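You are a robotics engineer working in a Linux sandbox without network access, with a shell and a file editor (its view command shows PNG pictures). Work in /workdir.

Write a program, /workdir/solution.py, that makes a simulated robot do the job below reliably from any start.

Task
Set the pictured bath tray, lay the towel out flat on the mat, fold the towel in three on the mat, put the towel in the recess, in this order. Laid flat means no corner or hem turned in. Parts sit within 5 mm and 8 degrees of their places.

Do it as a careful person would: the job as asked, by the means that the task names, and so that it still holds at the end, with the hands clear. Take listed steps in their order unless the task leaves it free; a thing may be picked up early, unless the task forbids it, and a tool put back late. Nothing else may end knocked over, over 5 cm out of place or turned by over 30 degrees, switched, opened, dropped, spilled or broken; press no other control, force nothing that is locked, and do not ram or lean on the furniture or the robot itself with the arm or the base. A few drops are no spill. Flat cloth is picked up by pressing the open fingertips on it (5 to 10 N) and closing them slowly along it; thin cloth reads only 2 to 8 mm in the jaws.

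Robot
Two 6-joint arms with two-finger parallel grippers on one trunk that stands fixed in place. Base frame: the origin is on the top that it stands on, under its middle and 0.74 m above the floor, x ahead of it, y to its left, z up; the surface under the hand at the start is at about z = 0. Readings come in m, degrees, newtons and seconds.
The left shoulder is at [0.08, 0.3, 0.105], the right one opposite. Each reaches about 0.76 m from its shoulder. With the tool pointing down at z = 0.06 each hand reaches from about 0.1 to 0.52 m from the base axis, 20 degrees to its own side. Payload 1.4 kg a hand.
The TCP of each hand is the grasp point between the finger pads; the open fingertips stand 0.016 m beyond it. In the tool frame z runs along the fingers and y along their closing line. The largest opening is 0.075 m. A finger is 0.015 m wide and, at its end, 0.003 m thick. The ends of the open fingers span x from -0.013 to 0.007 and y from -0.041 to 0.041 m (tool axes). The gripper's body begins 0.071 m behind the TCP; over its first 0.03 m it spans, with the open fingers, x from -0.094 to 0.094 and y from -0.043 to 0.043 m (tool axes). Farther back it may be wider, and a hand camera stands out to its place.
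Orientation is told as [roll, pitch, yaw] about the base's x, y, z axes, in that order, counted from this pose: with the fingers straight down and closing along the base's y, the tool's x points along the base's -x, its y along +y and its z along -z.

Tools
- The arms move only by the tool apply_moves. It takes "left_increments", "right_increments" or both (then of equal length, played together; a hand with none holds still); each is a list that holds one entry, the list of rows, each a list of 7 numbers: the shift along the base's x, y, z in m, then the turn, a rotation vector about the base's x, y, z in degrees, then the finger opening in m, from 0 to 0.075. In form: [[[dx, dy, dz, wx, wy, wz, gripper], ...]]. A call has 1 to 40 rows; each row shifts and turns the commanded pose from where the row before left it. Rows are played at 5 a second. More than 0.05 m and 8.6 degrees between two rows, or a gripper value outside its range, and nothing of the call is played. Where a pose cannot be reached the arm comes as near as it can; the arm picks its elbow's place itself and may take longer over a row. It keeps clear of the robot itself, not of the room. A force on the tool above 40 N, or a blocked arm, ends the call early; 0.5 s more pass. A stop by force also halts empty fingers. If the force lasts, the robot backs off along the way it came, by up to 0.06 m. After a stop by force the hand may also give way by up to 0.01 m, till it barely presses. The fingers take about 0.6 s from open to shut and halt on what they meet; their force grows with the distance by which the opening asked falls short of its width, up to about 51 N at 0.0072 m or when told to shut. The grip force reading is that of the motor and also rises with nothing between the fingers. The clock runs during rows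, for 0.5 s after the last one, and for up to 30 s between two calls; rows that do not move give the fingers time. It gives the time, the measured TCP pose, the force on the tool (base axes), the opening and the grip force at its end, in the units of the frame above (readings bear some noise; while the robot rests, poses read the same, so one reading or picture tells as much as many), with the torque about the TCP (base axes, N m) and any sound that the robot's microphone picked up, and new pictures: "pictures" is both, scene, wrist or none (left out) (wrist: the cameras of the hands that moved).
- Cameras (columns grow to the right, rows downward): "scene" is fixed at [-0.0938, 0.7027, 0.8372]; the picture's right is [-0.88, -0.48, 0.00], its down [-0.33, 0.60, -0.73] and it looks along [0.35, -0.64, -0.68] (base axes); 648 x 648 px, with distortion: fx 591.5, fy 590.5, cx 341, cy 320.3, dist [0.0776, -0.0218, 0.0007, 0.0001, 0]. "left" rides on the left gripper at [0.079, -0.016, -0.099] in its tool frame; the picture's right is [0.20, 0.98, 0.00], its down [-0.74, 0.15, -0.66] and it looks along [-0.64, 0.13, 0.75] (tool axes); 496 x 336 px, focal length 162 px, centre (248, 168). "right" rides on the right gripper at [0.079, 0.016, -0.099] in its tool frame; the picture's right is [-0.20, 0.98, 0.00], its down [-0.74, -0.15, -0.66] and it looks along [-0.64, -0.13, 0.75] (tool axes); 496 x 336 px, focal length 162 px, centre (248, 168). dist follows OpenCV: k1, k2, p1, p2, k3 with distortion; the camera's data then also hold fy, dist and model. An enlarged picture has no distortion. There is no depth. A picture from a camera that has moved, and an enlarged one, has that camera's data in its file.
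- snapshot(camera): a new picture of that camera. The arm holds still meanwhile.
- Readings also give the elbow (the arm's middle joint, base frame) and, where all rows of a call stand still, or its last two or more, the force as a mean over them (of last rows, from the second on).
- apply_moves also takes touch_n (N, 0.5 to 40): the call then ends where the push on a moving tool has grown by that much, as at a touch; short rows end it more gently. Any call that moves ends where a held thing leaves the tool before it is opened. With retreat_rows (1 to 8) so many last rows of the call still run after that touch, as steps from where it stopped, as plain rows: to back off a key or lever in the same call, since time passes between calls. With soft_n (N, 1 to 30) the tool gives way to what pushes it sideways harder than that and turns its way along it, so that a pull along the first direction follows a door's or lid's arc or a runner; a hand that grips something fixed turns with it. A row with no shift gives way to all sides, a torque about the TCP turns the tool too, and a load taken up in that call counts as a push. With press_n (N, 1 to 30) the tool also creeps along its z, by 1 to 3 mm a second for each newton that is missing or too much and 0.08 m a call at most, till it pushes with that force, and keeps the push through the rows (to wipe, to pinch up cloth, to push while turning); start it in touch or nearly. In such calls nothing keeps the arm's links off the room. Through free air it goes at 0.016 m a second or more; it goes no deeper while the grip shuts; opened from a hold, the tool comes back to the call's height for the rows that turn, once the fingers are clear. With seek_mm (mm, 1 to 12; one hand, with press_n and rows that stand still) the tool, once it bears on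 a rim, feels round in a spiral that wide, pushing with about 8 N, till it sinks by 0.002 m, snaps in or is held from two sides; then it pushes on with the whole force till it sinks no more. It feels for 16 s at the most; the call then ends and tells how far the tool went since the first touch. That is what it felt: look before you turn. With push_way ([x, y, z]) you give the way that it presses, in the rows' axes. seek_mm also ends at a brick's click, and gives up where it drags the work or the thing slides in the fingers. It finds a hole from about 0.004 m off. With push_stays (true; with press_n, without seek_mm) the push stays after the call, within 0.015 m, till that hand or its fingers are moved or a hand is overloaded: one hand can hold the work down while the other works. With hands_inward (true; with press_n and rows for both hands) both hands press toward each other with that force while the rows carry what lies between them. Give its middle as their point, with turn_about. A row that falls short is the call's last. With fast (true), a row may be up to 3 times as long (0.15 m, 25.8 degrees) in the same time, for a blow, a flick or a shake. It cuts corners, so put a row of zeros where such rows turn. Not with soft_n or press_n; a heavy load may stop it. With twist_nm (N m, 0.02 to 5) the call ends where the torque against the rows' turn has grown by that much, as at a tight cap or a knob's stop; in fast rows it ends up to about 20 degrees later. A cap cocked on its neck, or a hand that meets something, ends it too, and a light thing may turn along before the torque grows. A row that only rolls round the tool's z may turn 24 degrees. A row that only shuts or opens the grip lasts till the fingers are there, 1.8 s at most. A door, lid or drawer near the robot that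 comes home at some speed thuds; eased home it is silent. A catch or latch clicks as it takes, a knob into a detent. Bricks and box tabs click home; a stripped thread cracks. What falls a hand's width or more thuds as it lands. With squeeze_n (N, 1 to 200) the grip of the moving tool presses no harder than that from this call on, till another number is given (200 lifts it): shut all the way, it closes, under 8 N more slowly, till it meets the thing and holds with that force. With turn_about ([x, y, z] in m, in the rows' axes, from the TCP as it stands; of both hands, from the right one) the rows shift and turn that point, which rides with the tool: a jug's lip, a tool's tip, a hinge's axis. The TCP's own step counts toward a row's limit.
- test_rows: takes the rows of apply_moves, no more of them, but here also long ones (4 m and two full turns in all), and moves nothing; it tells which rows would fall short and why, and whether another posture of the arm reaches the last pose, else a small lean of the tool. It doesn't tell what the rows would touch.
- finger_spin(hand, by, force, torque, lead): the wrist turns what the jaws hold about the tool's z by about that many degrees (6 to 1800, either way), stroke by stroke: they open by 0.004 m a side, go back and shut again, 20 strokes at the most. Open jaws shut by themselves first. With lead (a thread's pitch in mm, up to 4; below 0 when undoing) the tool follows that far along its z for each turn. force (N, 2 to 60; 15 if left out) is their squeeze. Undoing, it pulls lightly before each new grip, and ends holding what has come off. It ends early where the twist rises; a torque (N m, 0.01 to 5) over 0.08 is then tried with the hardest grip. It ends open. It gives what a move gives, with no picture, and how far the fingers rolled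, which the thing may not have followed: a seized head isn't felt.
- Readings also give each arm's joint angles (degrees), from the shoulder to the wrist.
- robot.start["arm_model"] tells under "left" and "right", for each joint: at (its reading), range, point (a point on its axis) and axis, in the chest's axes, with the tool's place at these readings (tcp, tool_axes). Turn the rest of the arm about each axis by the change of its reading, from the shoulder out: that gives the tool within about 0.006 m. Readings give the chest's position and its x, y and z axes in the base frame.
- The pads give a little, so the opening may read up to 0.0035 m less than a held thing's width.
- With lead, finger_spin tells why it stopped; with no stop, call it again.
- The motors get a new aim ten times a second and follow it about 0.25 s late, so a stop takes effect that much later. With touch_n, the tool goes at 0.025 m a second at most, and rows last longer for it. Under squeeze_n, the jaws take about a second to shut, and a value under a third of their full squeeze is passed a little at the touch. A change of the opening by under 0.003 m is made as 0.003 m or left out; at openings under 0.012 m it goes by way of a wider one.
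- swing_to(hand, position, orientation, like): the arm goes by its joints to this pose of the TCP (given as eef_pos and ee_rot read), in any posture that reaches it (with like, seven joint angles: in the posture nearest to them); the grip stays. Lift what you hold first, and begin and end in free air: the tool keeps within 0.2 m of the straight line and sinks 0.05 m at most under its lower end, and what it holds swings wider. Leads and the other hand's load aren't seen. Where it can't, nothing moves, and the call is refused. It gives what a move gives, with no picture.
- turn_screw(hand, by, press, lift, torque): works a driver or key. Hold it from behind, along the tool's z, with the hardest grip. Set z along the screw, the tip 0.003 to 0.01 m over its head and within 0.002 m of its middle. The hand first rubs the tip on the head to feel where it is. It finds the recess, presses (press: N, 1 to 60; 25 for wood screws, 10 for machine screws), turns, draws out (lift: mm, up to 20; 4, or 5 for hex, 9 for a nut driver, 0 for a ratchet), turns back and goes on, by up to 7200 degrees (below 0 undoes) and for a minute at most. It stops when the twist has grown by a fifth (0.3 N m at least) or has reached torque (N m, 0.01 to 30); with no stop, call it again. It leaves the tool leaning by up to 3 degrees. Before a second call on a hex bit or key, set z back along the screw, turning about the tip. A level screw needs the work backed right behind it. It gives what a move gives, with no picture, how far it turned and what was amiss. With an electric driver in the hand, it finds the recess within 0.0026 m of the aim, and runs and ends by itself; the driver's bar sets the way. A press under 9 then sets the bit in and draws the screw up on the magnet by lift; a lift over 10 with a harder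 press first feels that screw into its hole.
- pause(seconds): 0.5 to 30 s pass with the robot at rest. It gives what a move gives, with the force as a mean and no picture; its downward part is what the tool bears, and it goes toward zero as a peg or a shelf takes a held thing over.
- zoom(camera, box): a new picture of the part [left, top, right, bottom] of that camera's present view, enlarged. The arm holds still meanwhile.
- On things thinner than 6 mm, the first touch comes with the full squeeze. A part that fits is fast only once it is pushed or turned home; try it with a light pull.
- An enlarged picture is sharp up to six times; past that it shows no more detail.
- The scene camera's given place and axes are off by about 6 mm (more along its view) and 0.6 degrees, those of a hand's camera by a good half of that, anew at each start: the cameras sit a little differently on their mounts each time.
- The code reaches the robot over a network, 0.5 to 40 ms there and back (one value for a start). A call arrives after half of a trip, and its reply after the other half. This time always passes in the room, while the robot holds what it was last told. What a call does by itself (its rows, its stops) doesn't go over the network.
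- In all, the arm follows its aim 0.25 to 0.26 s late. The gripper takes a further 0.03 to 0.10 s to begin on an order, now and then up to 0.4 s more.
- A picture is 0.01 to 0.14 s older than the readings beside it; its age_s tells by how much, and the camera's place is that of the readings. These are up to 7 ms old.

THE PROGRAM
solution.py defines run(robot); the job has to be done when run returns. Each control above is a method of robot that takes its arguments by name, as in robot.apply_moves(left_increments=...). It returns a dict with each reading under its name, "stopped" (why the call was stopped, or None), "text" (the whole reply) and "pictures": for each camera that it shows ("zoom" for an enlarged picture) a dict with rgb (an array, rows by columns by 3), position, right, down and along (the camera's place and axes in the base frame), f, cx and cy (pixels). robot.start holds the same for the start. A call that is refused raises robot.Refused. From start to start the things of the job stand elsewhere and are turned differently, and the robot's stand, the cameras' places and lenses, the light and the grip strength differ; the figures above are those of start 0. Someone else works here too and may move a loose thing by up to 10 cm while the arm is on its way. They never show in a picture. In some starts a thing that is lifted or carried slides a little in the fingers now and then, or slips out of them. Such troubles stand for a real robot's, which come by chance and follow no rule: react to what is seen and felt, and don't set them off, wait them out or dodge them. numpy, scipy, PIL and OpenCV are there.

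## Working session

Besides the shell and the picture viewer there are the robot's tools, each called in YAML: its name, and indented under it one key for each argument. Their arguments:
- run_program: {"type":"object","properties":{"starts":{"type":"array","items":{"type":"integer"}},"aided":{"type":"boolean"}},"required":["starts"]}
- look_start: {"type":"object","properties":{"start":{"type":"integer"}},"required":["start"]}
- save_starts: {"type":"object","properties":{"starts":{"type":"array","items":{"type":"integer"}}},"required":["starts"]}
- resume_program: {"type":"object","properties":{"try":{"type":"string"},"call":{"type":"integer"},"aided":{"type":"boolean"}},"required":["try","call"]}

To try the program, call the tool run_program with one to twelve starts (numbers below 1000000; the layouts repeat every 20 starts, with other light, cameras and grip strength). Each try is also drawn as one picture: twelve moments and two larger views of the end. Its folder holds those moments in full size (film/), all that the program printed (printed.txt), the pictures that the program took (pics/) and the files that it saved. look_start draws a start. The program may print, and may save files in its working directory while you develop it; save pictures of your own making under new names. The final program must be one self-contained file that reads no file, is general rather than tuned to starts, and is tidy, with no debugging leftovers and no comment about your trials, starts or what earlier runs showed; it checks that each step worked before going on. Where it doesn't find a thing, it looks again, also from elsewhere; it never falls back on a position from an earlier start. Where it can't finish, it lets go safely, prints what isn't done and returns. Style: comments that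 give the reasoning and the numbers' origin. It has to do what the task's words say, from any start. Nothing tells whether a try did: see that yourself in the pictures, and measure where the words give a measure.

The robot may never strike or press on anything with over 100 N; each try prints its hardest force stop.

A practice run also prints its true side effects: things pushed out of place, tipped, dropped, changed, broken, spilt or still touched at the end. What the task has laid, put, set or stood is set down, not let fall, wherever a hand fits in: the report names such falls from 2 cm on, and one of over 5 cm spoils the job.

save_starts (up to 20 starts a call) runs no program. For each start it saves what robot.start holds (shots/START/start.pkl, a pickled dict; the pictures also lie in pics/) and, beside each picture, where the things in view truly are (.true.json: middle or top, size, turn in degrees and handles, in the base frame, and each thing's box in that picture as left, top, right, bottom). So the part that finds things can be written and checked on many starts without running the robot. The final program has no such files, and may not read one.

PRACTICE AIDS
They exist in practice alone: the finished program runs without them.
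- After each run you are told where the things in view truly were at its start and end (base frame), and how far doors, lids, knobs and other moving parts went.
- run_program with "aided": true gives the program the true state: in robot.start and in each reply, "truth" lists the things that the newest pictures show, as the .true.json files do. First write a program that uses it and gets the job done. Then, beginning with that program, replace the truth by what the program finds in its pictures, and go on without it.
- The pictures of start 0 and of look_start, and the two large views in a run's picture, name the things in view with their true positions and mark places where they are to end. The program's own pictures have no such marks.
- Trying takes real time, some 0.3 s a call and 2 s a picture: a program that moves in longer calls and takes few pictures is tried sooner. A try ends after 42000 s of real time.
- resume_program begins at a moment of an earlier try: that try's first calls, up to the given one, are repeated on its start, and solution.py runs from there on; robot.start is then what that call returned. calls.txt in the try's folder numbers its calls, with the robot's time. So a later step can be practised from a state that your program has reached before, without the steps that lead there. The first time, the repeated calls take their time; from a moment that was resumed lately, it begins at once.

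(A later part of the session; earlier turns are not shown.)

```bash
cd /workdir; ls; wc -l src/*.py; ls runs | tail -15; cat runs/021_start21/notes.txt | cut -c1-220 | head -150
```

```text
dev
pics
runs
shots
solution.py
src
start0
v
   348 src/a_geometry.py
   520 src/b_vision.py
   458 src/c_motion.py
   292 src/d_things.py
   434 src/e_tray.py
   752 src/f_towel.py
    54 src/g_main.py
  2858 total
020_start7
020_start8
020_start9
021_start21
021_start29
021_start30
021_start31
021_start32
021_start33
021_start34
021_start35
021_start36
021_start37
021_start38
021_start39
[0 0s] 17
[18 40s] stock 3 lid 1.79 err(-0,-0,0) tilt 0/0
[18 40s] stock 3 mouthwash 1.25 err(1,0,1) tilt 0/0
[18 40s] stock 3 bath oil 1.27 err(1,0,1) tilt 0/0
[18 40s] stock 3 tub 1.33 err(1,-0,1) tilt 0/0
[18 40s] stock 3 lotion 1.12 err(3,1,0) tilt 0/0
[18 40s] stock 3 soap 1.66 err(-0,-0,-0) tilt 0/0 yaw 1
[18 40s] stock 3 dish 1.4 err(-0,-0,-0) tilt 0/0 yaw 0
[18 40s] pick plan mouthwash 0.1 tilt 14 0.06 tray
[21 53s] last look True 1.7 err(2,0,1) tilt 0/0
[27 62s] gripped 0.0293 0.03 err(2,-1,1) tilt 0/0
[30 63s] held False 0.9 at [ 383.9 -484.5   36.4] moved [ 0.6 -0.4  2.8] err(2,0,2) tilt 0/1
[33 68s] held True 0.86 at [ 440.8 -252.7   53.1] moved [-0.2 -0.   0.3] err(1,1,2) tilt 1/1
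[39 72s] held True 0.91 at [ 438.6 -253.5   26.6] moved [-0.3  0.3  0.4] err(0,0,2) tilt 0/1
[42 74s] held True 0.8 at [ 435.6 -254.7   14.4] moved [-0.3  0.2  0.2] err(-0,1,1) tilt 1/1
[42 74s] probe [-2.3 -0.1  6.4] 6.2 0.009000000000000001 drift [0. 0. 0.] [3.3, 1.2, 0.0]
[43 76s] down 0.4 [1.7, 0.8, 5.4]
[47 78s] CHECK mouthwash 0 True 1.31 [-2.7 -1.1  1.1] err(1,1,1) tilt 0/0 [0.44, -0.258, 0.052]
[47 78s] pick plan lotion 0.3 tilt 35 0.06 tray
[50 84s] last look False 1.2 err(0,1,1) tilt 0/0
[55 92s] gripped 0.0293 0.03 err(0,1,1) tilt 0/0
[58 93s] held False 0.77 at [ 592.9 -416.8   46.8] moved [1.2 0.5 1.3] err(2,3,1) tilt 1/1
[61 100s] held True 0.82 at [ 367.6 -253.2   38.5] moved [-4.  -0.5 -3.8] err(2,0,0) tilt 3/2
[67 104s] held True 0.76 at [ 375.5 -256.8   25.2] moved [-0.2  0.   0.1] err(1,0,0) tilt 0/1
[70 106s] held True 0.8 at [ 372.2 -254.8   18.7] moved [-1.9 -0.3 -0.2] err(1,-0,1) tilt 2/1
[70 106s] probe [-2.1  0.4 10.7] 10.2 0.009000000000000001 drift [0. 0. 0.] [-0.1, -0.9, 1.6]
[71 107s] down 0.3 [-0.8, -0.2, 3.7]
[75 110s] CHECK lotion 0 True 1.34 [0.  0.7 1.2] err(2,1,1) tilt 1/0 [0.378, -0.257, 0.052]
[75 110s] pick plan bath oil 0.0 tilt 14 0.06 tray
[78 116s] last look True 1.62 err(0,-0,1) tilt 0/0
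[81 122s] gripped 0.0293 0.03 err(0,-1,1) tilt 0/0
[84 123s] held True 0.88 at [ 350.6 -358.3   40.9] moved [-0.6  0.1  2.1] err(2,-1,2) tilt 1/0
[87 127s] held True 0.86 at [ 309.5 -254.9   42.1] moved [-0.2  0.   0.2] err(1,0,1) tilt 0/1
[91 129s] held True 0.92 at [ 311.4 -254.9   26.3] moved [-0.2  0.1  0.5] err(0,0,1) tilt 0/1
[94 131s] held True 0.82 at [ 311.3 -254.9   18.1] moved [-0.1 -0.1  0.1] err(-1,0,1) tilt 0/0
[94 131s] probe [-0.5  0.1 10.1] 9.9 0.009000000000000001 drift [0. 0. 0.] [0.1, -0.1, 1.1]
[95 133s] down 1.6 [0.1, 0.0, 6.0]
[99 135s] CHECK bath oil 0 True 1.37 [-0.4  0.1  0.7] err(1,0,1) tilt 1/0 [0.316, -0.257, 0.052]
[99 135s] pick plan tub 0.2 tilt 7 0.07 tray
[102 140s] last look False 1.75 err(1,-1,1) tilt 0/0
[108 149s] gripped 0.0388 0.04 err(4,2,1) tilt 0/0
[111 150s] held False 0.71 at [ 455.  -376.6   46.1] moved [ 2.2 -1.9  2.3] err(2,-1,1) tilt 2/2
[114 155s] held True 0.73 at [ 237.8 -257.9   41.9] moved [-0.9  0.2  1.5] err(-1,0,1) tilt 0/0
[120 159s] held True 0.74 at [ 241.1 -255.4   27.5] moved [0.  0.  0.9] err(-1,1,2) tilt 0/0
[123 161s] held True 0.7 at [ 241.1 -254.9   15.7] moved [-0.5  0.1 -0. ] err(-1,0,2) tilt 0/0
[123 161s] probe [-0.6  0.2  3.7] 3.9 0.005 drift [0. 0. 0.] [0.0, 0.9, 1.7]
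[124 162s] down 2.7 [-0.9, 0.7, 5.6]
[128 165s] CHECK tub 0 True 1.0 [-0.1  0.5  2.7] err(1,0,3) tilt 0/0 [0.246, -0.257, 0.05]
[128 165s] pick plan lid 0.1 tilt 0 0.07100000000000001 tub
[131 171s] last look True 2.33 err(0,0,0) tilt 0/0
[135 178s] gripped 0.0403 0.041 err(0,1,0) tilt 0/0
[138 180s] held True 0.75 at [ 176.8 -415.    38.6] moved [ 0.9 -0.2 -1.4] err(2,-2,-0) tilt 3/0
[141 183s] held True 0.75 at [ 237.  -255.3  105.7] moved [-0.1 -0.1 -0.2] err(0,-0,-1) tilt 3/3
[144 185s] held True 0.78 at [ 240.9 -254.6   90. ] moved [-0.2 -0.1  0.2] err(-0,-1,-1) tilt 1/2
[147 187s] held True 0.78 at [ 243.  -254.7   81.2] moved [-0.2 -0.   0.3] err(1,-0,-1) tilt 0/2
[147 187s] probe [ 1.2 -0.2  3.2] 3.0 0.002999999999999995 drift [0. 0. 0.] [3.1, 1.5, 0.8]
[148 188s] down -1.1 [-1.9, 0.8, 3.1]
[152 191s] CHECK lid 0 True 2.35 [ 1.2 -0.5 -1.2] err(1,-0,-1) tilt 2/0 [0.247, -0.257, 0.087]
[152 191s] pick plan dish 0.2 tilt -14 0.075 tray
[155 196s] last look True 2.34 err(-1,-1,2) tilt 0/0 yaw 0
[161 204s] gripped 0.0498 0.05 err(-1,0,2) tilt 0/0 yaw -1
[164 206s] held True 0.84 at [ 262.9 -383.8   32.7] moved [-0.4 -0.   0.2] err(1,-2,2) tilt 1/1 yaw 0
[167 215s] held True 0.88 at [ 162.2 -254.9   42.2] moved [-0.   0.5 -0.6] err(-0,0,3) tilt 4/1 yaw -0
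[173 220s] held True 0.8 at [ 161.6 -258.1   24. ] moved [-0.1 -0.4 -2.3] err(-1,-0,0) tilt 1/2 yaw -0
[179 225s] held True 0.86 at [ 165.4 -253.1   30.5] moved [-0.1  1.7  2.3] err(-1,-0,3) tilt 6/1 yaw 0
[183 228s] held True 0.79 at [ 163.  -259.5   37.8] moved [-0.  -1.9 -2.4] err(-0,-1,1) tilt 6/6 yaw 0
[187 231s] held True 0.89 at [ 166.4 -252.7   30.5] moved [-0.1  1.4  2.7] err(-0,0,3) tilt 5/1 yaw -0
[191 234s] held True 0.82 at [ 165.  -255.5   27.1] moved [-0.1  0.1 -0. ] err(-0,1,4) tilt 1/5 yaw -0
[194 236s] held True 0.85 at [ 163.4 -258.6   23.3] moved [-0.2 -0.  -0.2] err(-1,0,2) tilt 1/6 yaw -0
[194 236s] probe [-1.5 -3.9  6.3] 6.9 0.0 drift [0. 0. 0.] [0.9, 2.6, 10.6]
[197 238s] held True 0.82 at [ 164.2 -257.1   31.7] moved [0.  0.2 0.1] err(-0,1,3) tilt 1/5 yaw -0
[200 239s] held True 0.83 at [ 165.4 -256.    25.9] moved [ 0.4 -1.9 -2.2] err(-1,-1,1) tilt 6/6 yaw 1
[203 241s] held True 0.78 at [ 166.5 -254.5   19.5] moved [ 0.1  0.  -0.4] err(-0,-0,1) tilt 1/1 yaw 0
[203 241s] probe [1.6 0.3 2.5] 2.7 0.0 drift [-1.  -3.1  0. ] [-0.3, 3.4, 0.1]
[204 243s] down 0.8 [0.4, 2.0, 5.4]
[208 246s] CHECK dish 0 True 2.23 [2.4 1.4 0.7] err(1,1,1) tilt 2/0 yaw -1 [0.171, -0.256, 0.026]
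[208 246s] pick plan soap 0.2 tilt -7 0.075 dish
[211 253s] last look True 1.96 err(-0,-1,0) tilt 0/0 yaw 0
[215 259s] gripped 0.0543 0.055 err(-1,2,0) tilt 0/0 yaw 0
[218 261s] held True 0.99 at [ 310.8 -476.2   35.4] moved [-2.1 -0.7  0.9] err(0,-1,3) tilt 2/2 yaw -0
[219 263s] TROUBLE a move was stopped in row 8 (right hand): the held thing left the tool; the commanded pose is now the measured one
[227 276s] stock 3 soap 1.09 err(2,-5,-7) tilt 0/90 yaw 2
[227 276s] pick plan soap 0.5 tilt 0 0.065 dish
[230 284s] last look False 0.81 err(4,-8,-7) tilt 0/90 yaw -14
[233 292s] gripped 0.0205 0.035 err(3,-9,-7) tilt 0/90 yaw 0
[235 295s] TROUBLE the fingers missed the soap
[243 307s] stock 3 soap 1.06 err(5,4,-7) tilt 0/90 yaw -1
[243 307s] pick plan soap 1.1 tilt 0 0.065 dish
[246 315s] last look False 0.93 err(5,1,-7) tilt 0/90 yaw -0
[249 321s] gripped 0.0205 0.035 err(0,-1,-7) tilt 0/90 yaw -0
[251 324s] TROUBLE the fingers missed the soap
[259 336s] stock 3 soap 0.91 err(2,1,-7) tilt 0/90 yaw -11
[259 336s] pick plan soap 0.7 tilt -7 0.075 dish
[262 344s] last look True 1.2 err(6,2,-7) tilt 0/90 yaw -1
[266 350s] gripped 0.0543 0.055 err(6,3,-7) tilt 0/90 yaw 0
[269 352s] held True 0.69 at [ 342.7 -466.9   42.4] moved [-5.2 -1.1  6.9] err(5,1,-4) tilt 33/89 yaw -0
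[269 352s] TROUBLE the soap cannot be brought to its place as it is held
[271 352s] held True 0.71 at [ 341.3 -465.5   42.8] moved [ 0.   0.1 -0.1] err(4,2,-3) tilt 33/89 yaw -0
[274 356s] held True 0.65 at [ 299.3 -407.3   19.7] moved [ 0.1  0.2 -0. ] err(7,-2,-1) tilt 1/121 yaw 0
[280 360s] held True 0.65 at [ 304.9 -414.2    8.9] moved [-0.9  0.4  1.2] err(6,-2,-1) tilt 3/120 yaw 1
[286 365s] held True 0.78 at [ 310.1 -417.7    9. ] moved [ 2.8 -2.6  5. ] err(3,-2,-2) tilt 31/104 yaw 1
[290 369s] held True 0.75 at [ 299.6 -410.4   17.1] moved [-0.5  0.1  0.9] err(3,-2,-1) tilt 0/71 yaw 0
[296 373s] held True 0.72 at [ 299.6 -408.8    7.1] moved [0.  0.3 0.3] err(3,-1,-2) tilt 0/71 yaw 1
[302 377s] held True 0.74 at [ 299.5 -408.8    5. ] moved [ 0.6 -0.7  1.4] err(5,-1,-5) tilt 1/74 yaw 1
[308 381s] held True 0.73 at [ 299.6 -409.     3.6] moved [ 0.3 -0.1  0.7] err(5,-2,-5) tilt 0/77 yaw -0
[311 382s] held True 0.71 at [ 299.  -409.1    3.8] moved [-0.1  0.   0.2] err(4,-2,-5) tilt 0/77 yaw -0
[311 382s] probe [-1.8  1.9  3.8] 2.9 0.0 drift [0. 0. 0.] [-0.6, -0.2, 18.8]
[312 384s] down 2.7 [1.7, 0.5, 20.1]
[320 398s] stock 3 soap 1.04 err(-1,-0,-4) tilt 0/90 yaw 1
[320 398s] pick plan soap 0.2 tilt -7 0.065 dish
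[324 410s] last look True 0.82 err(5,3,-4) tilt 0/90 yaw -15
[327 418s] gripped 0.0205 0.035 err(6,4,-4) tilt 0/90 yaw 0
[329 420s] TROUBLE the fingers missed the soap
[337 431s] stock 3 soap 0.9 err(-3,4,-4) tilt 0/90 yaw 0
[337 431s] pick plan soap 0.2 tilt -7 0.065 dish
[340 436s] last look True 0.9 err(-4,4,-4) tilt 0/90 yaw -0
[344 444s] gripped 0.0205 0.035 err(-2,2,-4) tilt 0/90 yaw 1
[346 447s] TROUBLE the fingers missed the soap
[354 458s] stock 3 soap 0.91 err(-4,5,-4) tilt 0/90 yaw -1
[354 458s] FAILED the soap could not be put in its place
[362 473s] pick plan soap 0.2 tilt -7 0.065 dish
[365 480s] last look True 0.87 err(10,-4,-4) tilt 0/90 yaw 1
[365 480s] pick plan soap 0.2 tilt -7 0.065 dish
[368 483s] last look True 1.01 err(7,-3,-4) tilt 0/90 yaw 0
[371 490s] gripped 0.0205 0.035 err(2,3,-4) tilt 0/90 yaw 0
[373 492s] TROUBLE the fingers missed the soap
[382 512s] stock 3 soap 0.97 err(-3,5,-3) tilt 0/90 yaw -0
[382 512s] pick plan soap 0.3 tilt -7 0.065 dish
[385 518s] last look True 1.1 err(-8,3,-3) tilt 0/90 yaw -0
[391 527s] gripped 0.0205 0.035 err(-6,-0,-3) tilt 0/90 yaw 1
[393 530s] TROUBLE the fingers missed the soap
[401 541s] stock 3 soap 1.09 err(0,1,-3) tilt 0/90 yaw -0
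[401 541s] pick plan soap 0.7 tilt -7 0.065 dish
[404 552s] last look True 0.8 err(2,1,-3) tilt 0/90 yaw -18
[408 560s] gripped 0.0205 0.035 err(1,0,-3) tilt 0/90 yaw 0
[410 563s] TROUBLE the fingers missed the soap
[419 583s] stock 3 soap 0.92 err(-2,2,-8) tilt 0/90 yaw 3
[419 583s] pick plan soap 0.1 tilt -7 0.065 dish
[422 591s] last look True 0.9 err(-0,5,-8) tilt 0/90 yaw -1
[428 601s] gripped 0.0205 0.035 err(2,-1,-8) tilt 0/90 yaw 0
[430 604s] TROUBLE the fingers missed the soap
[439 626s] stock 3 soap 1.39 err(0,0,-1) tilt 90/90 yaw 0
[439 626s] TROUBLE the soap is out of reach
[447 647s] stock 3 soap 1.71 err(1,0,-1) tilt 90/90 yaw -0
[447 647s] TROUBLE the soap is out of reach
[455 666s] stock 3 soap 1.76 err(-0,0,-1) tilt 90/90 yaw 1
[455 666s] FAILED the soap could not be put in its place
[463 679s] TROUBLE the soap is out of reach
[471 700s] stock 3 soap 1.67 err(0,0,-1) tilt 90/90 yaw 1
[471 700s] TROUBLE the soap is out of reach
```

```bash
cd /workdir; cat src/e_tray.py
```

```text
# ---------------------------------------------------------------- setting the tray

SURE = 0.85  # a score of `Thing.confirm` that the right thing nearly always passes
# Newtons. 12 is many times any part's weight, and gentle enough for the card tub; the long dish
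# needs more, or it swings between the fingertips.
SQUEEZE = collections.defaultdict(lambda: 12, dish=25)
DISH_WALL = 0.004
# The height of each part's foot above that of what it sits in or on.
FLOOR = {"mouthwash": 0.008, "lotion": 0.008, "bath oil": 0.008, "tub": 0.012,
         "lid": 0.066, "dish": 0.017, "soap": 0.0115}
RESTS_ON = {"lid": "tub", "soap": "dish"}
# How high above its foot each part is held: the tall ones at the TCP, the flat ones at the
# fingertips, which then stay above the table and above the rim of what receives them.
HOLD_HEIGHT = {"mouthwash": 0.052, "lotion": 0.052, "bath oil": 0.052, "tub": 0.046,
               "lid": 0.004, "dish": 0.009, "soap": 0.011}

# Where a part is to stand, the height of the rim round that place, what it rests on, and
# whether it may stand there turned any way, even if it is not round.
Place = collections.namedtuple("Place", "frame rim support any_turn", defaults=[False])
# The hand's poses at a part and clear above it, and how wide the fingers stand in between.
Reach = collections.namedtuple("Reach", "cost tool hover opening width")


def holds(thing):
    """Ways to hold a part, grouped by what stays the same when it is turned into its place.

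    Each is the tool's pose in the part's frame; the fingers lean only about their closing line."""
    groups = {}
    for spin in range(0, 360, 12 if thing.round else 90):
        lengthwise = not thing.round and spin % 180 == 90
        width, middles = 2 * thing.half[0 if lengthwise else 1], [0.0]
        if width > 0.06:  # the dish is too long for the jaws, but its end walls can be pinched
            width, middles = DISH_WALL, (thing.half[0] - DISH_WALL / 2) * np.array([-1, 1])
        for tilt, middle in itertools.product(range(-56, 57, 7), middles):
            axes = tool_axes(spin * DEG, tilt * DEG)
            pad = [0, 0, 0] if thing.height > 0.04 else bearing_edge(tilt * DEG)
            hold = pose([middle, 0, HOLD_HEIGHT[thing.name]] - axes @ pad, axes)
            groups.setdefault((tilt, width, np.sign(middle * axes[0, 1])), []).append(hold)
    return groups


def strain(arm, q):
    """A cost for postures near a joint's limit or with the wrist turned far."""
    margins = np.minimum(q - arm.limits[:, 0], arm.limits[:, 1] - q)
    margins[2] = q[2] - 28 * DEG
    return float(np.maximum(1 - margins / (15 * DEG), 0).sum() + abs(q[4] - 90 * DEG) / 3 + abs(q[5]) / 8)


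def sits(thing, goal, frame):
    """Whether a part is in its place, with a little to spare on the task's 5 mm and 8 degrees."""
    off = inverse(goal) @ frame
    turn = 0.0 if thing.round else wrap(heading(off[:3, 0]), math.pi)
    return norm(off[:2, 3]) < 0.0045 and abs(off[2, 3]) < 0.004 and off[2, 2] > math.cos(6 * DEG) and abs(turn) < 7 * DEG


class TraySetter:
    """Finds the loose parts and puts each into its place with the arm on the tray's side."""

    def __init__(self, rig):
        self.rig, self.room = rig, rig.room
        self.arm = min(rig.arms, key=lambda arm: norm(arm.foot[:2] - rig.survey.tray[:2, 3]))
        self.parts = {thing.name: thing for thing in tray_parts()}
        self.placed, self.missed = [], []  # names of the parts that are in place, and of those that were moved
        self.held = self.grasp = self.width = None  # the part in the hand, its pose there, its width
        self.tried = []  # the hand's axes at the earlier picks of the present part

    def seat(self, thing):
        """The place where a part belongs."""
        tray, floor = self.rig.survey.tray, FLOOR[thing.name]
        if thing.name in HOLE_X:
            return Place(tray @ pose([HOLE_X[thing.name], ROW_Y, floor]), TRAY_TOP, "tray")
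        if thing.name == "dish":
            return Place(tray @ flat_pose(POCKET_X, ROW_Y, 90 * DEG, floor), TRAY_TOP, "tray")
        base = self.parts[RESTS_ON[thing.name]]
        if base.name not in self.placed:
            raise Trouble(f"the {thing.name} has no {base.name} to go on")
        x, y, _ = base.middle
        z = FLOOR[base.name]
        return Place(flat_pose(x, y, heading(base.frame[:3, 0]), z + floor), z + base.height, base.name)

    def parking(self, thing):
        """A free place on the table, in easy reach, at which to set a part down."""
        spots = self.spots(wide=False)[::7]
        spots = spots[abs(np.linalg.norm(spots - self.arm.foot, axis=1) - 0.33) < 0.07]

        def worth(spot):  # 8 cm of room are enough; beyond that, near the tray is better
            room = self.room.clearance(as_balls([spot + 0.01 * UP]), ("table", thing.name))
            return min(room, 0.08) - 0.05 * norm(spot - self.rig.survey.tray[:3, 3])

        spot = max(spots, key=worth)
        return Place(flat_pose(*spot[:2], self.arm.bearing(spot)), 0.0, "table", any_turn=True)

    def stopover(self, thing, place):
        """Where and how to park a part so that it can be taken anew with a hold that suits its place."""
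        parked, options = copy.copy(thing), []
        spot = self.parking(thing).frame
        for turn in range(0, 180, 180 if thing.round else 30):
            parked.frame = spot @ flat_pose(0, 0, turn * DEG)
            if onward := self.plan_picking(parked, place):
                options.append((onward.cost, parked.frame))
        if not options:
            raise Trouble(f"the {thing.name}'s place is out of reach")
        return Place(min(options, key=lambda option: option[0])[1], 0.0, "table")

    # -- finding

    def spots(self, wide):
        """Where loose parts may be: beside the tray, or else anywhere within the arm's reach."""
        tray, arm = self.rig.survey.tray, self.arm
        spots = apply(tray, table_grid((-0.36, 0.36), (-0.6, 0.3) if wide else (-0.42, -0.13), 0.006).reshape(-1, 3))
        local, from_foot = apply(inverse(tray), spots), spots[:, :2] - arm.foot[:2]
        on_tray = (abs(local[:, :2]) < TRAY_HALF).all(axis=1)
        in_recess = (abs(local[:, :2] - [0, RECESS_Y]) < RECESS_HALF).all(axis=1)
        spots[:, 2] = np.select([in_recess, on_tray], [RECESS_FLOOR, TRAY_TOP])
        on_foot_plate = (abs(from_foot) < [0.06, 0.115]).all(axis=1)
        return spots[~on_foot_plate & (np.linalg.norm(from_foot, axis=1) < 0.72) & (card_clearance(spots, tray) > 0.01)]

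    def take_stock(self, wanted):
        """Find the parts that are still loose, from new sides and farther round till `wanted` is sure."""
        loose = [name for name in ("lid", "mouthwash", "bath oil", "tub", "lotion", "soap", "dish")
                 if name not in self.placed]  # the most distinct ones first
        views = []
        for count in range(1, 12):
            spots = self.spots(wide=count > 7)
            if wanted.frame is not None and count <= 7:  # it can't be far from where it last was
                around = self.spots(wide=True)
                around = around[np.linalg.norm(around[:, :2] - wanted.middle[:2], axis=1) < 0.16]
                spots = around if count > 4 else np.unique(np.vstack([spots, around]).round(6), axis=0)
            views.append(self.rig.look_at(self.arm, spots[::len(spots) // 70 + 1], 0.33, 70 * DEG, views[-3:]))
            if count < 3:
                continue
            found = {name: self.parts[name] for name in self.placed}
            for thing in (self.parts[name] for name in loose):
                frame, score = self.find(thing, views[-3:], spots, found.values())
                note('stock', count, thing.name, round(score, 2), err(self.rig, thing, frame))
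                if score > SURE:
                    thing.frame, found[thing.name] = frame, thing
                elif thing is not wanted and thing.name in self.room.things and not self.gone(thing, views[-3:]):
                    found[thing.name] = thing
            self.room.things = found
            self.room.note_strangers(views[-3:], self.spots(wide=True))
            if len(found) == len(self.parts) or (wanted.name in found and count > 3):
                return
        raise Trouble(f"the {wanted.name} was not found")

    def find(self, thing, views, spots, others):
        """A part's best pose and score: where it last was, else upright, else fallen over, else leaning."""
        views = [view.without([other.corners() for other in others]) for view in views]
        for other in others:
            spots = spots[other.distance(spots) > 0.012]
        best = (None, -math.inf) if thing.frame is None else thing.confirm(thing.frame, views)
        if best[1] < SURE + 0.4:
            upright = thing.search(views, spots)
            if upright[1] > best[1] + 0.3 * (best[1] > SURE):
                best = upright
        # The more poses are tried, the better some other thing fits, so these need a higher score.
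        if best[1] < SURE:
            frame, score = thing.search(views, spots, fallen=True)
            best = max(best, (frame, score - 0.25), key=lambda entry: entry[1])
        if best[1] < SURE and thing.frame is not None:
            frame, score = thing.search_leaning(views)
            best = max(best, (frame, score - 0.1), key=lambda entry: entry[1])
        return best

    def gone(self, thing, views):
        """Whether a part is missing from a place that the pictures show well."""
        views = [view.without([other.corners() for other in self.room.things.values() if other is not thing])
                 for view in views if norm(thing.middle - view.eye) < 0.4]
        return thing.match(thing.frame, views)[1] > 0.8 and thing.climb([thing.frame], views, 0.004)[1] < 0.12

    def inspect(self, thing, frame):
        """A whole and an enlarged picture of a part at about this pose; the rest is masked in the second."""
        view = self.rig.look(self.arm, [thing.corners(frame)])
        close = self.rig.look_closer(self.arm, view, (thing.corners(frame)[::5, None] + 0.022 * BALL[::5]).reshape(-1, 3))
        distance = norm(apply(frame, thing.height / 2 * UP) - view.eye)
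        return view, close.without([other.corners() for other in self.room.things.values()
                                    if other is not thing and norm(other.middle - view.eye) < distance - 0.03])

    # -- planning

    def reach(self, thing, frame, hold, width, near, inserting):
        """The best straight way between a hover and a hold on a part at this pose, or None."""
        rig, arm, tool = self.rig, self.arm, frame @ hold
        if abs(tool[2, 1]) > 0.15 or (inserting and arm.solve(shifted(tool, 0.035 * UP)) is None):
            return None
        load = [apply(inverse(hold), thing.skin)]
        clearing = thing.corners(frame)[:, 2].max() + 0.02 - tips_of(tool)[2]
        # From 6 cm the camera sees the part well; a strained arm may not get that far back.
        ways = [(UP, 0.06, 0.0), (UP - tool[:3, 2], 0.06, 0.3), (-tool[:3, 2], 0.06, 0.3)][:1 if tool[2, 2] < -0.99 else 3]
        best = None
        for back, rise, awkward in ways + [(UP, 0.035, 0.5)] * inserting:
            hover = shifted(tool, max(clearing, rise) * back / max(back[2], 0.3))
            way = [arm.solve(between(tool, hover, share)) for share in (0, 0.35, 0.7, 1)]
            if any(q is None for q in way):
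                continue
            for slack, penalty in ((0.016, 0), (0.009, 0.4)) if inserting else ((0.03, 0), (0.018, 0.4)):
                opening = min(width + slack, FULL_OPEN)
                gap = min(rig.gap(arm, q, opening, load, near=(*near, thing.name)) for q in way)
                cost = (strain(arm, way[0]) + strain(arm, way[-1])) / 2 + awkward
                cost += 2.5 * max(1 - gap / 0.018, 0) ** 2 + penalty
                if not inserting:  # a hold that has not worked is unlikely to work again
                    cost += 0.5 * sum(norm(axes - tool[:3, :3]) < 0.25 for axes in self.tried)
                if gap > 0.002 and (best is None or cost < best.cost):
                    best = Reach(cost, tool, hover, opening, width)
                if gap > 0.015:
                    return best
        return best

    def best_reach(self, thing, options, width, near, inserting=False):
        """The cheapest reach among (pose of the part, hold) options; the least strained are tried first."""
        postures = [(self.arm.solve(frame @ hold, 4 * DEG), frame, hold) for frame, hold in options]
        ranked = sorted(((strain(self.arm, q), frame, hold) for q, frame, hold in postures if q is not None),
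                        key=lambda entry: entry[0])
        best = None
        for least, frame, hold in ranked:
            if best and least > best.cost:
                break
            reach = self.reach(thing, frame, hold, width, near, inserting)
            if reach and (best is None or reach.cost < best.cost):
                best = reach
        return best

    def plan_setting(self, thing, hold, width, place):
        step = 12 if thing.round or place.any_turn else 180
        options = [(place.frame @ flat_pose(0, 0, turn * DEG), hold) for turn in range(0, 360, step)]
        return self.best_reach(thing, options, width, ("table", "tray", place.support), inserting=True)

    def plan_picking(self, thing, place):
        """The best reach for the part among those that can also set it down at the place, or None."""
        near = ("table",) if thing.corners()[:, 2].min() < 0.003 else ("table", "tray", "tub", "dish")
        least, best = math.inf, None
        for (tilt, width, _), group in sorted(holds(thing).items(), key=lambda entry: abs(entry[0][0])):
            # Upright fingers across the part's short side give the surest hold.
            cost = abs(tilt) / 45 + 0.5 * (width > 2 * thing.half[1]) + 2.0 * (width == DISH_WALL)
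            picking = cost < least and self.best_reach(thing, [(thing.frame, hold) for hold in group], width, near)
            if picking and cost + picking.cost < least:
                setting = self.plan_setting(thing, group[0], width, place)
                if setting and cost + picking.cost + setting.cost < least:
                    least, best = cost + picking.cost + setting.cost, picking
        return best

    # -- doing

    def holding(self):
        return self.held is not None and abs(self.arm.width - self.width) < min(0.006, 0.75 * self.width)

    def pick(self, thing, place, reach):
        """Take a part, after a last look from above it, so that it can be set down at the place."""
        rig, arm = self.rig, self.arm
        for looks_left in (2, 1, 0):
            if reach is None:
                raise Trouble(f"the {thing.name} is out of reach")
            note('pick plan', thing.name, round(reach.cost, 1), 'tilt', round(math.asin(-reach.tool[2, 0]) / DEG), reach.opening, place.support)
            rig.travel(arm, arm.solve(reach.hover), reach.opening, rest=1)
            view, close = self.inspect(thing, thing.frame)
            frame, score = thing.refind(close)
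            note('last look', view.fitted, round(score, 2), err(rig, thing, frame))
            if score < 0.8 * SURE:
                raise Trouble(f"the {thing.name} is no longer where it was")
            for other in self.room.things.values():  # a part that has been moved may now be in the way
                if other.name not in (thing.name, *self.placed, *self.missed) and self.gone(other, [view]):
                    self.missed.append(other.name)
                    raise Trouble(f"the {other.name} is no longer where it was")
            change, thing.frame = frame @ inverse(thing.frame), frame
            if thing.round and frame[2, 2] > 0.9:  # its turn means nothing
                change = pose(frame[:3, 3] - (inverse(change) @ frame)[:3, 3])
            tool, hover = change @ reach.tool, change @ reach.hover
            if norm(tool[:3, 3] - reach.tool[:3, 3]) < 0.012 or not looks_left:
                break
            reach = self.plan_picking(thing, place)
        self.tried.append(reach.tool[:3, :3])
        # The picture tells where the hand truly is; the moves are made relative to that.
        local = arm.camera() @ inverse(view.frame)
        aim, tool, hover = apply(inverse(frame), tool[:3, 3]), local @ tool, local @ hover
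        rig.slide({arm: between(hover, tool, 0.25)})
        rig.slide({arm: tool}, step=0.018)
        rig.settle({arm: tool}, 0.0015)
        grasp = inverse(arm.hand()) @ local @ frame
        rig.set_grip({arm: 0.0}, rest=2, squeeze_n=SQUEEZE[thing.name])
        grasp[1, 3] -= apply(grasp, aim)[1]  # the fingers centre what they grip
        self.held, self.grasp, self.width = thing, grasp, reach.width
        del self.room.things[thing.name]
        note('gripped', arm.width, reach.width, err(rig, thing, thing.frame))
        if not self.holding():
            self.let_go(reach.opening, hover)
            raise Trouble(f"the fingers missed the {thing.name}")
        rig.slide({arm: between(tool, hover, min(1.0, 0.04 / (hover[2, 3] - tool[2, 3])))}, step=0.02)

    def let_go(self, opening, hover):
        self.held = None
        self.rig.set_grip({self.arm: opening}, rest=1)
        self.rig.slide({self.arm: hover}, step=0.022)

    def track(self):
        """Refit the held part's pose in the hand. Returns what turns a true pose into one for the arm's model."""
        arm, thing = self.arm, self.held
        if not self.holding():
            raise Trouble(f"the {thing.name} has slipped out of the fingers")
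        view, close = self.inspect(thing, arm.hand() @ self.grasp)
        local = arm.camera() @ inverse(view.frame)
        hand = inverse(local) @ arm.hand()
        expected = hand @ self.grasp
        frame, share = thing.refind_held(expected, close, hand)
        note('held', view.fitted, round(share, 2), 'at', (frame[:3, 3] * 1000).round(1), 'moved', ((frame - expected)[:3, 3] * 1000).round(1), err(self.rig, thing, frame))
        thing.frame = frame if share > 0.3 else expected
        self.grasp = inverse(hand) @ thing.frame
        return local

    def carry_over(self, place):
        """Bring the held part above the place. Returns the reach, and the pose that the part is to get."""
        rig, arm, thing = self.rig, self.arm, self.held
        reach = self.plan_setting(thing, inverse(self.grasp), self.width, place)
        if reach is None:
            raise Trouble(f"the {thing.name} cannot be brought to its place as it is held")
        goal = arm.solve(shifted(reach.tool, (place.rim - place.frame[2, 3] + 0.016) * UP))
        load = apply(self.grasp, thing.skin)
        if self.room.clearance(as_balls(apply(arm.hand(), load))) < 0.006:  # it would drag along what it is in
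            rig.sweep({arm: [shifted(arm.hand(), 0.03 * UP)]}, step=0.015)
        rig.travel(arm, goal, rest=1, load=[load], near=("table",))
        return reach, reach.tool @ self.grasp

    def set_down(self, place):
        """Lower the held part into its place, looking at it between the moves, and let go."""
        rig, arm, thing = self.rig, self.arm, self.held
        depth = place.rim - place.frame[2, 3]
        probe = min(depth, 0.007)  # shallow enough not to tip a part that lands on the rim
        # A miss is first put down to the arm's drift on the way down. After that the aim is
        # moved, first along the line of sight, where pictures are least sure.
        nudges = [np.array(nudge) * 0.002 for nudge in ((0, 0), (0, 0), (1, 0), (-1, 0), (0, 1), (0, -1))]
        reach, local, aimed, drift = None, self.track(), 0, np.zeros(3)
        for _ in range(24):
            if reach is None or norm((goal @ inverse(self.grasp) - reach.tool)[:3]) > 0.2:  # it has turned in the hand
                reach, goal = self.carry_over(place)
                local, aimed = self.track(), 0
                continue
            sight = unit((goal[:3, 3] - arm.camera()[:3, 3]) * [1, 1, 0])
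            aim, grasp = shifted(goal, nudges[0] @ [sight, np.cross(UP, sight)]), self.grasp
            tool = local @ shifted(aim, -drift) @ inverse(grasp)
            over = shifted(tool, (depth + 0.003) * UP)
            if norm((arm.hand() - over)[:3, 3]) > 0.003 and aimed < 3:
                rig.slide({arm: over}, step=0.01)
                rig.settle({arm: over}, 0.0012)
                local, aimed = self.track(), aimed + 1
                continue
            rig.slide({arm: shifted(tool, (depth - probe) * UP)}, step=0.005, rest=1)
            local = self.track()
            note('probe', ((thing.frame[:3, 3] - goal[:3, 3]) * 1000).round(1), round((arm.hand() - tool)[2, 3] * 1000, 1), depth - probe, 'drift', (drift * 1000).round(1), LOG[-3][2].get('right_ft_force'))
            if thing.frame[2, 3] < place.rim - probe + 0.004 and thing.frame[2, 2] > math.cos(7 * DEG):
                rig.slide({arm: shifted(arm.hand(), (goal[2, 3] - thing.frame[2, 3] - 0.001) * UP)}, step=0.005, rest=1)
                note('down', round((arm.hand() - tool)[2, 3] * 1000, 1), LOG[-1][2].get('right_ft_force'))
                thing.frame = inverse(local) @ arm.hand() @ self.grasp
                return self.let_go(reach.opening, shifted(arm.hand(), (reach.hover - reach.tool)[:3, 3]))
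            drift = np.clip(drift + 0.8 * (inverse(local) @ arm.hand() @ grasp - aim)[:3, 3] * [1, 1, 0], -0.004, 0.004)
            rig.slide({arm: shifted(arm.hand(), 0.016 * UP)}, step=0.01)
            local, aimed, nudges = self.track(), 0, nudges[1:]
            if not nudges:
                break
        raise Trouble(f"the {thing.name} does not go into its place")

    def check(self, thing, goal):
        """Measure where a part has come to rest, from more sides before it counts as misplaced or lost."""
        rig, views, closes = self.rig, [], []
        self.room.things[thing.name] = thing
        for count in range(3):
            if count:
                rig.travel(self.arm, rig.lookout(self.arm, thing.corners()[::9], 0.16, 50 * DEG, views), AJAR, rest=1)
            view, close = self.inspect(thing, goal)
            views, closes = views + [view], closes + [close]
            frame, score = thing.refind_set(goal, closes)
            note('CHECK', thing.name, count, view.fitted, round(score, 2), ((frame[:3, 3] - goal[:3, 3]) * 1000).round(1), err(self.rig, thing, frame), TRUTH.get(NAMES[thing.name], {}).get('centre'))
            if score > 0.7 * SURE and sits(thing, goal, frame):
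                break
        if score <= 0.7 * SURE:
            raise Trouble(f"the {thing.name} is not where it was set down")
        thing.frame = frame

    def free_hand(self):
        """After trouble: set down whatever is still held, as low as it can go, and raise the hand."""
        rig, arm, thing = self.rig, self.arm, self.held
        if self.holding():
            with excused():
                return self.set_down(self.parking(thing))
        if self.holding():
            skin = apply(arm.hand() @ self.grasp, thing.skin)
            drop = next(z for z in np.arange(0, 1, 0.002) if self.room.clearance(as_balls(skin - z * UP)) < 0.001)
            with excused():
                rig.sweep({arm: [shifted(arm.hand(), -drop * UP)]}, step=0.01)
            thing.frame = arm.hand() @ self.grasp
        opening = max(arm.grip, min(self.width + 0.016, FULL_OPEN)) if thing else arm.grip
        self.held = None
        with excused():
            rig.set_grip({arm: opening}, rest=1)
            rig.sweep({arm: [shifted(arm.hand(), max(0.13 - arm.hand()[2, 3], 0.01) * UP)]}, step=0.022)

    def put(self, thing):
        """Put a part into its place, starting over from a new look whenever something goes wrong."""
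        self.tried = []
        for attempts_left in range(6, -1, -1):
            place = self.seat(thing)
            if thing.name not in self.room.things:
                self.take_stock(thing)
            if sits(thing, place.frame, thing.frame):
                return self.placed.append(thing.name)
            if attempts_left == 0:
                raise Trouble(f"the {thing.name} could not be put in its place")
            try:
                reach = self.plan_picking(thing, place)
                if reach is None:
                    place = self.stopover(thing, place)
                    reach = self.plan_picking(thing, place)
                self.pick(thing, place, reach)
                self.set_down(place)
                self.check(thing, thing.frame if place.support == "table" else place.frame)
            except Trouble as trouble:
                print(f"Trying again: {trouble}.")
                note('TROUBLE', trouble)
                self.room.things.pop(thing.name, None)
                self.free_hand()

    def missing(self):
        return [thing for thing in self.parts.values() if thing.name not in self.placed]

    def review(self):
        """Look along the parts that were put in, and strike off those that are no longer there."""
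        things, views = [self.parts[name] for name in self.placed], []
        for _ in range(3 if things else 0):
            views.append(self.rig.look_at(self.arm, np.array([thing.middle for thing in things]), 0.2, 50 * DEG, views))
        for thing in reversed(things):  # a part that still bears its lid or soap is there too, if half hidden
            if not any(RESTS_ON.get(name) == thing.name for name in self.placed) and self.gone(thing, views):
                note('GONE', thing.name)
                self.placed.remove(thing.name)
                del self.room.things[thing.name]
```

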